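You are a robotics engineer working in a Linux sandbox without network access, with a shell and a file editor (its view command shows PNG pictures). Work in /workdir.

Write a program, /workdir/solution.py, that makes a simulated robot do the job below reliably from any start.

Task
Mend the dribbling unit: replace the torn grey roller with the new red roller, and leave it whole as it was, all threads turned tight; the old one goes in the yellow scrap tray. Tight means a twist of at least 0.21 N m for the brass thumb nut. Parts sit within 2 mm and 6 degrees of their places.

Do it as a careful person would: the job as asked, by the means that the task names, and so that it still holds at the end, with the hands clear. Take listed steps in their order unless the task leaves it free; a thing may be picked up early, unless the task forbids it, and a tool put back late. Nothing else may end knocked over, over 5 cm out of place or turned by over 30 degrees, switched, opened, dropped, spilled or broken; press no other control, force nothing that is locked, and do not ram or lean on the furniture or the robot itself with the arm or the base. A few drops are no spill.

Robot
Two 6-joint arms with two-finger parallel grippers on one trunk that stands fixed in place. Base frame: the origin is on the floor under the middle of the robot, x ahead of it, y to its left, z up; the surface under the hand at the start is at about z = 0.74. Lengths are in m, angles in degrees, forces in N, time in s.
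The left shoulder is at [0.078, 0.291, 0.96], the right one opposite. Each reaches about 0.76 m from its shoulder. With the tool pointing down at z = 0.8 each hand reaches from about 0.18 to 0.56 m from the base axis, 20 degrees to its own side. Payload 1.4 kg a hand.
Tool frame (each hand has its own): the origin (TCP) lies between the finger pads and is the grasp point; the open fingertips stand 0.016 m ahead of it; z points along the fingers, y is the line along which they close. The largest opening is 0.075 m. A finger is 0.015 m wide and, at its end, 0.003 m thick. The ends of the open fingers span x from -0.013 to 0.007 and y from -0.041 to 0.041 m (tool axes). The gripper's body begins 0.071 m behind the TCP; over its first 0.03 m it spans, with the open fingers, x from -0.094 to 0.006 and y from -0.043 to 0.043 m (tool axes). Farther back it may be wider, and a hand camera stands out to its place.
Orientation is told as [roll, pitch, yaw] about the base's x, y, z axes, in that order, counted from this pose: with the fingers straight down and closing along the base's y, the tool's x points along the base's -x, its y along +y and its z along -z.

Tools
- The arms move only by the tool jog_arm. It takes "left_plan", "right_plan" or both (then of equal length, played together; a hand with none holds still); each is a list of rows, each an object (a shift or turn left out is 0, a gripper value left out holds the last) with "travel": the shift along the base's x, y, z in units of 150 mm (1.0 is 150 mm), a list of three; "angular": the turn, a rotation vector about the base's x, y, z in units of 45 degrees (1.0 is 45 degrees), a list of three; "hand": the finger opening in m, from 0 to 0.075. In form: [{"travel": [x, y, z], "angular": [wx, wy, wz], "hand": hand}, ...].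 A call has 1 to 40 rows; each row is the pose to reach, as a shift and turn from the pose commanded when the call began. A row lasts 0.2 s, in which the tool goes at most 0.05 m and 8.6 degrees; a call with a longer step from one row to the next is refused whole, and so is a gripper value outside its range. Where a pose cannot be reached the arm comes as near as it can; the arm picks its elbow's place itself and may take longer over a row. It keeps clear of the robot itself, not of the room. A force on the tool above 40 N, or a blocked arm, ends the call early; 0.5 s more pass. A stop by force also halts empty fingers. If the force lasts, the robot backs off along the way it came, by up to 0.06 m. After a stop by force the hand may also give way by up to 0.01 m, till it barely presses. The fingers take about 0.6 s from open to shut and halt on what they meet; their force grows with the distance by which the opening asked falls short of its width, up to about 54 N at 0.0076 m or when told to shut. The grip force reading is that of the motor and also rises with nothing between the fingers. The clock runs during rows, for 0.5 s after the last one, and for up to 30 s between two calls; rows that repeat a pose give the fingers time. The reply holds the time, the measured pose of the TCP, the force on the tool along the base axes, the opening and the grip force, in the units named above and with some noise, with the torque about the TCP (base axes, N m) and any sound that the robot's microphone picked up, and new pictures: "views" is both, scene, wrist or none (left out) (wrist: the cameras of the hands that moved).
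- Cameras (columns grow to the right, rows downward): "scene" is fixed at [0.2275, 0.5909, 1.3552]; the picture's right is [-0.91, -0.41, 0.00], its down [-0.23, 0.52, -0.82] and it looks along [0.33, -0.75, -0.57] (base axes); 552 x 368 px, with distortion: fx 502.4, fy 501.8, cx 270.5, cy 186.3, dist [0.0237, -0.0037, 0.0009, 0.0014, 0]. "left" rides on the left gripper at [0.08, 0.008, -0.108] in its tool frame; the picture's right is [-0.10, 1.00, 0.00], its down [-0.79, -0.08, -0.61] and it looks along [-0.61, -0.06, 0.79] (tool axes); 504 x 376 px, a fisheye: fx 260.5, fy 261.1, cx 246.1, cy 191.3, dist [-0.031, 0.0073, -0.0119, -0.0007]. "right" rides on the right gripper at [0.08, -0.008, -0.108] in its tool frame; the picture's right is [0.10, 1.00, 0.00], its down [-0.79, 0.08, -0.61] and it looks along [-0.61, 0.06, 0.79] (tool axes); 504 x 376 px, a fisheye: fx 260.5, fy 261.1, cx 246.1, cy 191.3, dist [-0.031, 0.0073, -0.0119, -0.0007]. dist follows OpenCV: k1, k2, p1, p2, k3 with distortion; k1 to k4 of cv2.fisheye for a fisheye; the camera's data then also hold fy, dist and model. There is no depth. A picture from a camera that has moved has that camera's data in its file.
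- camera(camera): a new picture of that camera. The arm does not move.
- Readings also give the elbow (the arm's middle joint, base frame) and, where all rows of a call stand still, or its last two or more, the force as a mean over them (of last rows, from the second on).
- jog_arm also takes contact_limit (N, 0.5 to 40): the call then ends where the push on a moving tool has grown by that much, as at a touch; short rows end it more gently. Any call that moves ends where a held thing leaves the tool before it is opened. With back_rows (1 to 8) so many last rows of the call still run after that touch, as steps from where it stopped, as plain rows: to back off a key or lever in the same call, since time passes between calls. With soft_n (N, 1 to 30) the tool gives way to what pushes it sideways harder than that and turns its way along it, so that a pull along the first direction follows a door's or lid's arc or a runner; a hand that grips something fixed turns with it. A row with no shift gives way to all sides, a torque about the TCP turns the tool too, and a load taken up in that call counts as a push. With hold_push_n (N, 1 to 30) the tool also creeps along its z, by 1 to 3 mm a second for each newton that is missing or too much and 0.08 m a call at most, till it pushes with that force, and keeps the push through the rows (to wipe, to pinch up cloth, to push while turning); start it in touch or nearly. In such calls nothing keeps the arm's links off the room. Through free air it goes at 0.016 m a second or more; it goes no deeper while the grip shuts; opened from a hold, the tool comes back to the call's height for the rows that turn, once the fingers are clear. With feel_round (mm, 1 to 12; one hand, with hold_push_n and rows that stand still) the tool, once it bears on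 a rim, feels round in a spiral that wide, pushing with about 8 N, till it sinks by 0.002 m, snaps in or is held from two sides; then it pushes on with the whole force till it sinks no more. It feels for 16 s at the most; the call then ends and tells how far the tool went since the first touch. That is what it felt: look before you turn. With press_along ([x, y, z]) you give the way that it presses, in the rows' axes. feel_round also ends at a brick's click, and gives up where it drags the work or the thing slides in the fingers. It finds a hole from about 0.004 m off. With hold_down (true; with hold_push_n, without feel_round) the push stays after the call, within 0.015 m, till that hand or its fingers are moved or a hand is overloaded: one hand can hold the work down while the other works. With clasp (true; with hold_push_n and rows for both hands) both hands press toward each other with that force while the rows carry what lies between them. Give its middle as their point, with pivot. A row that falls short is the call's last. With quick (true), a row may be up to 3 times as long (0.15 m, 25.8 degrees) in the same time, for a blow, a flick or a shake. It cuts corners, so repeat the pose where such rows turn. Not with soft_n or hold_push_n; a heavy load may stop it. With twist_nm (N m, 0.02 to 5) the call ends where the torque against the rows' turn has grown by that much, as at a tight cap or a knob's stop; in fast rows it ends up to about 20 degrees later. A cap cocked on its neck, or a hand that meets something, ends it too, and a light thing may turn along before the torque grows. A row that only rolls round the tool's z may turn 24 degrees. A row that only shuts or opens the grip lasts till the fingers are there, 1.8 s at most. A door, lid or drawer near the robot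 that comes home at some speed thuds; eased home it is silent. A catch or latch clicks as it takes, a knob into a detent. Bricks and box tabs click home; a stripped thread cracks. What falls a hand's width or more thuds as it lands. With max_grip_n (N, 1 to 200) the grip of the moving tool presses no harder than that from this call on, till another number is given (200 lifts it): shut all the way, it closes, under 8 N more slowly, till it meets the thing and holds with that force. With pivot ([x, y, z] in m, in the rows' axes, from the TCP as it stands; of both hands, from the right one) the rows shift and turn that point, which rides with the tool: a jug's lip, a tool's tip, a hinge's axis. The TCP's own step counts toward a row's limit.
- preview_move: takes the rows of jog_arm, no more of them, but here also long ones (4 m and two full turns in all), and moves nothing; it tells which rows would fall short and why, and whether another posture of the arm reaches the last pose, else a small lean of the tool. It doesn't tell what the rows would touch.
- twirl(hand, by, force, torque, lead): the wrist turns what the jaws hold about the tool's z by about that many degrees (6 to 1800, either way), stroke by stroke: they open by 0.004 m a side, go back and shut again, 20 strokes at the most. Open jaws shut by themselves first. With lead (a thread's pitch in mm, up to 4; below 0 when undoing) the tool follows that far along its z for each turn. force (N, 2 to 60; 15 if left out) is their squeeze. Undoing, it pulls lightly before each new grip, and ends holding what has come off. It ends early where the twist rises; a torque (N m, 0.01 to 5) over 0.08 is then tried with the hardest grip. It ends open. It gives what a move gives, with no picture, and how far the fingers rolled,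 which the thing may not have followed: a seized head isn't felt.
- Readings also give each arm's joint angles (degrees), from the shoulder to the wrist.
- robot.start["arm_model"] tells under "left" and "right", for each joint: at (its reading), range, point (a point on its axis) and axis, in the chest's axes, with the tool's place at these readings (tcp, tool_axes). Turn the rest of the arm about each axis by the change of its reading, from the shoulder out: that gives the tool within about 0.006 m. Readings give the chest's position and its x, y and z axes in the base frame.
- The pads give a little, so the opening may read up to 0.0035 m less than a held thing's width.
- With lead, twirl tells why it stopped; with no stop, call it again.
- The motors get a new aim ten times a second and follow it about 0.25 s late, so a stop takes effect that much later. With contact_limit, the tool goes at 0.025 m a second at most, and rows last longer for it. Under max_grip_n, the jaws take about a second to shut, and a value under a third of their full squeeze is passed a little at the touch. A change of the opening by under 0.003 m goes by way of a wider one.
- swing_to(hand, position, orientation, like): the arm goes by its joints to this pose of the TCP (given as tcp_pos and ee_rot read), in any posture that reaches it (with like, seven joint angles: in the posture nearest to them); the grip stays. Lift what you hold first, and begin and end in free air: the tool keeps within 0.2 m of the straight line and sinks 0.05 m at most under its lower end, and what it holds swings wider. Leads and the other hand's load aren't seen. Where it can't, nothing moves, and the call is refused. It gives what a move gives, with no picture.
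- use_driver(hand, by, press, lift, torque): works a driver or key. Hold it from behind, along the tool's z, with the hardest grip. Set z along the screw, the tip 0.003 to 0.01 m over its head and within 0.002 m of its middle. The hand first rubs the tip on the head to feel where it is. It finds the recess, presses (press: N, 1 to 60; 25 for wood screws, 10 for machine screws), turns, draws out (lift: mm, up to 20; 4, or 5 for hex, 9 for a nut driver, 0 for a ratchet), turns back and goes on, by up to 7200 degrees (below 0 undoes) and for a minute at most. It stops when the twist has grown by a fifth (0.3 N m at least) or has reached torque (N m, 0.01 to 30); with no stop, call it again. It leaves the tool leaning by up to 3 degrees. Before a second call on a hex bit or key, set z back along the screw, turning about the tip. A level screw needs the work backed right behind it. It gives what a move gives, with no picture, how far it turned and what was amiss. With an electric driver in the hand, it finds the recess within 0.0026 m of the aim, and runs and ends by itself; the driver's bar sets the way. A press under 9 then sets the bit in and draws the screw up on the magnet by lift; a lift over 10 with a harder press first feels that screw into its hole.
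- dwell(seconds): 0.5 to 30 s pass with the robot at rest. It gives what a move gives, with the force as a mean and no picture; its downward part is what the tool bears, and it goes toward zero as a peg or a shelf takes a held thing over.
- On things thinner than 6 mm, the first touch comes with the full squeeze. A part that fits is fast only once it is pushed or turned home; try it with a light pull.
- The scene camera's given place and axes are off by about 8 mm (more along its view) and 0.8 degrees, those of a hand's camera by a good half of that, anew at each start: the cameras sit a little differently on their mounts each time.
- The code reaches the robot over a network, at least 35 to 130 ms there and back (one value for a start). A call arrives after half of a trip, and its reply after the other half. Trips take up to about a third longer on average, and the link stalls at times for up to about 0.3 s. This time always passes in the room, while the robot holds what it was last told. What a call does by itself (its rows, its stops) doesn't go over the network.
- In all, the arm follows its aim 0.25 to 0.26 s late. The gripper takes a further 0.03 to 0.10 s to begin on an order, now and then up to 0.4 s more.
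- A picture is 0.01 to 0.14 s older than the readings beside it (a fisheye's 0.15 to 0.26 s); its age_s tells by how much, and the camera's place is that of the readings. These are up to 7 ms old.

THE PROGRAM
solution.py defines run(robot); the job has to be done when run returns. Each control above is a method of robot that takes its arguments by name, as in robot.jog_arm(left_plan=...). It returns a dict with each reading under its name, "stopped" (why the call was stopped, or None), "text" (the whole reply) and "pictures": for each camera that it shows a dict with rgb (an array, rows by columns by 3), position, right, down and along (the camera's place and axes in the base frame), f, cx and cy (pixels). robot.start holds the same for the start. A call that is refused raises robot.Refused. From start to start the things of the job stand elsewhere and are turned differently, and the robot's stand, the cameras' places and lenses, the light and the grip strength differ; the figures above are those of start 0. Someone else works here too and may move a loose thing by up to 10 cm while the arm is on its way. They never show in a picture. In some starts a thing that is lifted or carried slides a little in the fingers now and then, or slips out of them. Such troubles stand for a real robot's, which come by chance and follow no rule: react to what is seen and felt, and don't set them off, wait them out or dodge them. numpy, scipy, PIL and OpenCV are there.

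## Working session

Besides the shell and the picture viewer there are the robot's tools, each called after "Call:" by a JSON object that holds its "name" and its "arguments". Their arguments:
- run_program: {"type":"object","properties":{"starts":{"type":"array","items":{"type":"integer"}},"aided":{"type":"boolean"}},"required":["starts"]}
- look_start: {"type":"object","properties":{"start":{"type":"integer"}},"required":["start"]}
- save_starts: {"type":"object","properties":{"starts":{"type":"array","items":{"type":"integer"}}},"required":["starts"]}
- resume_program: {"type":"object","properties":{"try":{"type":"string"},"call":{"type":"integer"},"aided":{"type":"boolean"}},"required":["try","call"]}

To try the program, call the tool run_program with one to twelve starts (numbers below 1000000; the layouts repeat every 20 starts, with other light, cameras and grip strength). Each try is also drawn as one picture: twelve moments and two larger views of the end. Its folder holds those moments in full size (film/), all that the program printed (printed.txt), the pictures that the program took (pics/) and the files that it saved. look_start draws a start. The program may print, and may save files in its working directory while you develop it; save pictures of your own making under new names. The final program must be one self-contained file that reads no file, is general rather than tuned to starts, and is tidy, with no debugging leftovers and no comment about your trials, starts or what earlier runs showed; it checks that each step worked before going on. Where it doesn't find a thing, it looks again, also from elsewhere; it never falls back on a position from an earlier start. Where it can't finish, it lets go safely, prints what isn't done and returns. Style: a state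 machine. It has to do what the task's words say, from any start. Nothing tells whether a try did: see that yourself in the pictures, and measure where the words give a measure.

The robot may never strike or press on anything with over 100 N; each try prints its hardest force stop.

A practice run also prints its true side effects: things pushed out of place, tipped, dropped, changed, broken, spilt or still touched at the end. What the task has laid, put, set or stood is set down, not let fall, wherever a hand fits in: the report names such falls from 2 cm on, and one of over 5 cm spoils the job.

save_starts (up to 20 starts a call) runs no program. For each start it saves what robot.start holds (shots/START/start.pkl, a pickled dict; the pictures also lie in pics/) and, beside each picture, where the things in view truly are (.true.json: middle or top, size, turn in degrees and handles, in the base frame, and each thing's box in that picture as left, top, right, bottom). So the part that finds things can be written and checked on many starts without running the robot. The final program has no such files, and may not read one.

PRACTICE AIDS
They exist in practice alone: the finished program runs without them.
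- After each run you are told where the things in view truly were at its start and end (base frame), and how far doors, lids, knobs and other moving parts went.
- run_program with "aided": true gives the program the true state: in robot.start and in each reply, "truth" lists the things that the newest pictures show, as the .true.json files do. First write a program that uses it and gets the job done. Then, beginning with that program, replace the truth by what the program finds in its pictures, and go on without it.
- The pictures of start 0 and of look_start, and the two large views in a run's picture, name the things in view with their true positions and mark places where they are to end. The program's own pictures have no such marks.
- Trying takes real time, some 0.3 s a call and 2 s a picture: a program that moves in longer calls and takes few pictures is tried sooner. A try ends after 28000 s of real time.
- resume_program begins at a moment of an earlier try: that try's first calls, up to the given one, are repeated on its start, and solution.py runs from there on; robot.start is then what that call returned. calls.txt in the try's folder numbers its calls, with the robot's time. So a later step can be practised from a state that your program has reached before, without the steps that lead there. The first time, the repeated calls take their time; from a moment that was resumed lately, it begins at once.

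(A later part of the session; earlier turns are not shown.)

Call:
{"name": "run_program", "arguments": {"starts": [119,101,106,104], "aided": true}}

```text
start 119: the program crashed; ended at 752 s after 317 calls; force stops 0; side effects: none; picture: runs/041_start119/film.png
truly, at the start (base frame, m): new red roller middle [0.519, 0.303, 0.756], turned -154.0 degrees; blue clamp bridge middle [0.491, 0.1, 0.797], turned -90.0 degrees; brass thumb nut middle [0.507, 0.152, 0.803], turned -90.0 degrees; brass thumb nut middle [0.507, 0.048, 0.803], turned -90.0 degrees; torn grey roller middle [0.476, 0.1, 0.778], turned -90.0 degrees; yellow scrap tray top [0.5, -0.16, 0.744], turned -90.0 degrees; sponge middle [0.24, 0.32, 0.756]; yellow scrap tray middle [0.5, -0.16, 0.757], turned -90.0 degrees; orange ball middle [0.49, 0.45, 0.765], turned -90.0 degrees; leaflet middle [0.72, 0.197, 0.873], turned -89.0 degrees
truly, at the end (base frame, m): new red roller middle [0.419, -0.029, 0.753], turned -5.0 degrees; blue clamp bridge middle [0.491, 0.1, 0.797], turned -90.0 degrees; brass thumb nut middle [0.507, 0.152, 0.803], turned -90.0 degrees; brass thumb nut middle [0.542, -0.054, 0.747], turned -171.0 degrees; torn grey roller middle [0.476, 0.1, 0.778], turned -90.0 degrees; yellow scrap tray top [0.499, -0.162, 0.744], turned -91.0 degrees; yellow scrap tray middle [0.499, -0.162, 0.757], turned -91.0 degrees; sponge middle [0.231, 0.313, 0.756]; leaflet middle [0.72, 0.197, 0.873], turned -89.0 degrees; orange ball middle [0.49, 0.45, 0.765], turned -90.0 degrees; oil can middle [0.64, -0.4, 0.833], turned 60.0 degrees
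Traceback (most recent call last):
  File "solution.py", line 2013, in run
    try: globals().get('main',Job.run)(job)
         ~~~~~~~~~~~~~~~~~~~~~~~~~~~~~^^^^^
  File "solution.py", line 2051, in main
    job.get_clear(); b.travel(shifted(b.unit@on_nut(0).tool,Z*0.11),0.075)
                     ~~~~~~~~^^^^^^^^^^^^^^^^^^^^^^^^^^^^^^^^^^^^^^^^^^^^^
  File "solution.py", line 1963, in f
    try: r=old(self,*a,**k)
           ~~~^^^^^^^^^^^^^
  File "solution.py", line 1176, in travel
    raise Trouble(f"the {hand.name} hand has no clear way to {goal[:3, 3].round(3)}")
<run_path>.Trouble: the right hand has no clear way to [0.5 0.1 0.9]

start 101: the program ran to its end; ended at 1107 s after 477 calls; force stops 0; side effects: none; picture: runs/041_start101/film.png
truly, at the start (base frame, m): new red roller middle [0.426, 0.097, 0.753], turned 125.0 degrees; blue clamp bridge middle [0.541, 0.1, 0.797], turned -90.0 degrees; brass thumb nut middle [0.557, 0.152, 0.803], turned -90.0 degrees; brass thumb nut middle [0.557, 0.048, 0.803], turned -90.0 degrees; torn grey roller middle [0.526, 0.1, 0.778], turned -90.0 degrees; yellow scrap tray top [0.55, -0.16, 0.744], turned -90.0 degrees; sponge middle [0.29, 0.32, 0.756]; yellow scrap tray middle [0.55, -0.16, 0.757], turned -90.0 degrees; orange ball middle [0.54, 0.45, 0.765], turned -90.0 degrees
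truly, at the end (base frame, m): new red roller middle [0.359, 0.186, 0.753], turned 92.0 degrees; blue clamp bridge middle [0.541, 0.1, 0.797], turned -90.0 degrees; brass thumb nut middle [0.557, 0.152, 0.803], turned -90.0 degrees; brass thumb nut middle [0.434, 0.158, 0.747], turned 56.0 degrees; torn grey roller middle [0.526, 0.1, 0.778], turned -90.0 degrees; yellow scrap tray top [0.548, -0.165, 0.744], turned -89.0 degrees; sponge middle [0.282, 0.315, 0.756]; orange ball middle [0.54, 0.45, 0.765], turned -90.0 degrees; yellow scrap tray middle [0.548, -0.165, 0.757], turned -89.0 degrees

start 106: the program ran to its end; ended at 754 s after 321 calls; force stops 0; side effects: sponge tipped; picture: runs/041_start106/film.png
truly, at the start (base frame, m): new red roller middle [0.413, 0.152, 0.753], turned 95.0 degrees; blue clamp bridge middle [0.491, -0.05, 0.797], turned -90.0 degrees; brass thumb nut middle [0.507, 0.002, 0.803], turned -90.0 degrees; brass thumb nut middle [0.507, -0.102, 0.803], turned -90.0 degrees; torn grey roller middle [0.476, -0.05, 0.778], turned -90.0 degrees; yellow scrap tray top [0.5, -0.31, 0.744], turned -90.0 degrees; sponge middle [0.24, 0.17, 0.756]; orange ball middle [0.49, 0.3, 0.765], turned -90.0 degrees; yellow scrap tray middle [0.5, -0.31, 0.757], turned -90.0 degrees
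truly, at the end (base frame, m): new red roller middle [0.36, 0.036, 0.753], turned 25.0 degrees; blue clamp bridge middle [0.491, -0.05, 0.797], turned -90.0 degrees; brass thumb nut middle [0.507, 0.002, 0.803], turned -90.0 degrees; brass thumb nut middle [0.396, -0.102, 0.747], turned 149.0 degrees; torn grey roller middle [0.476, -0.05, 0.778], turned -90.0 degrees; yellow scrap tray top [0.5, -0.31, 0.744], turned -90.0 degrees; sponge middle [0.215, 0.187, 0.756]; orange ball middle [0.49, 0.3, 0.765], turned -90.0 degrees; yellow scrap tray middle [0.5, -0.31, 0.757], turned -90.0 degrees

start 104: the program ran to its end; ended at 1212 s after 514 calls; force stops 0; side effects: sponge tipped; sponge was pushed out of place; picture: runs/041_start104/film.png
truly, at the start (base frame, m): new red roller middle [0.359, 0.095, 0.753], turned -17.0 degrees; blue clamp bridge middle [0.491, 0.05, 0.797], turned -90.0 degrees; brass thumb nut middle [0.507, 0.102, 0.803], turned -90.0 degrees; brass thumb nut middle [0.507, -0.002, 0.803], turned -90.0 degrees; torn grey roller middle [0.476, 0.05, 0.778], turned -90.0 degrees; yellow scrap tray top [0.5, -0.21, 0.744], turned -90.0 degrees; sponge middle [0.24, 0.27, 0.756]; yellow scrap tray middle [0.5, -0.21, 0.757], turned -90.0 degrees; orange ball middle [0.49, 0.4, 0.765], turned -90.0 degrees; leaflet middle [0.678, 0.132, 0.873], turned -99.0 degrees
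truly, at the end (base frame, m): new red roller middle [0.37, 0.169, 0.753], turned -180.0 degrees; blue clamp bridge middle [0.491, 0.05, 0.797], turned -90.0 degrees; brass thumb nut middle [0.507, 0.102, 0.803], turned -90.0 degrees; brass thumb nut middle [0.386, -0.041, 0.747], turned 25.0 degrees; torn grey roller middle [0.476, 0.05, 0.778], turned -90.0 degrees; yellow scrap tray top [0.5, -0.21, 0.744], turned -90.0 degrees; sponge middle [0.278, 0.288, 0.773]; orange ball middle [0.493, 0.4, 0.765], turned -90.0 degrees; yellow scrap tray middle [0.5, -0.21, 0.757], turned -90.0 degrees
```

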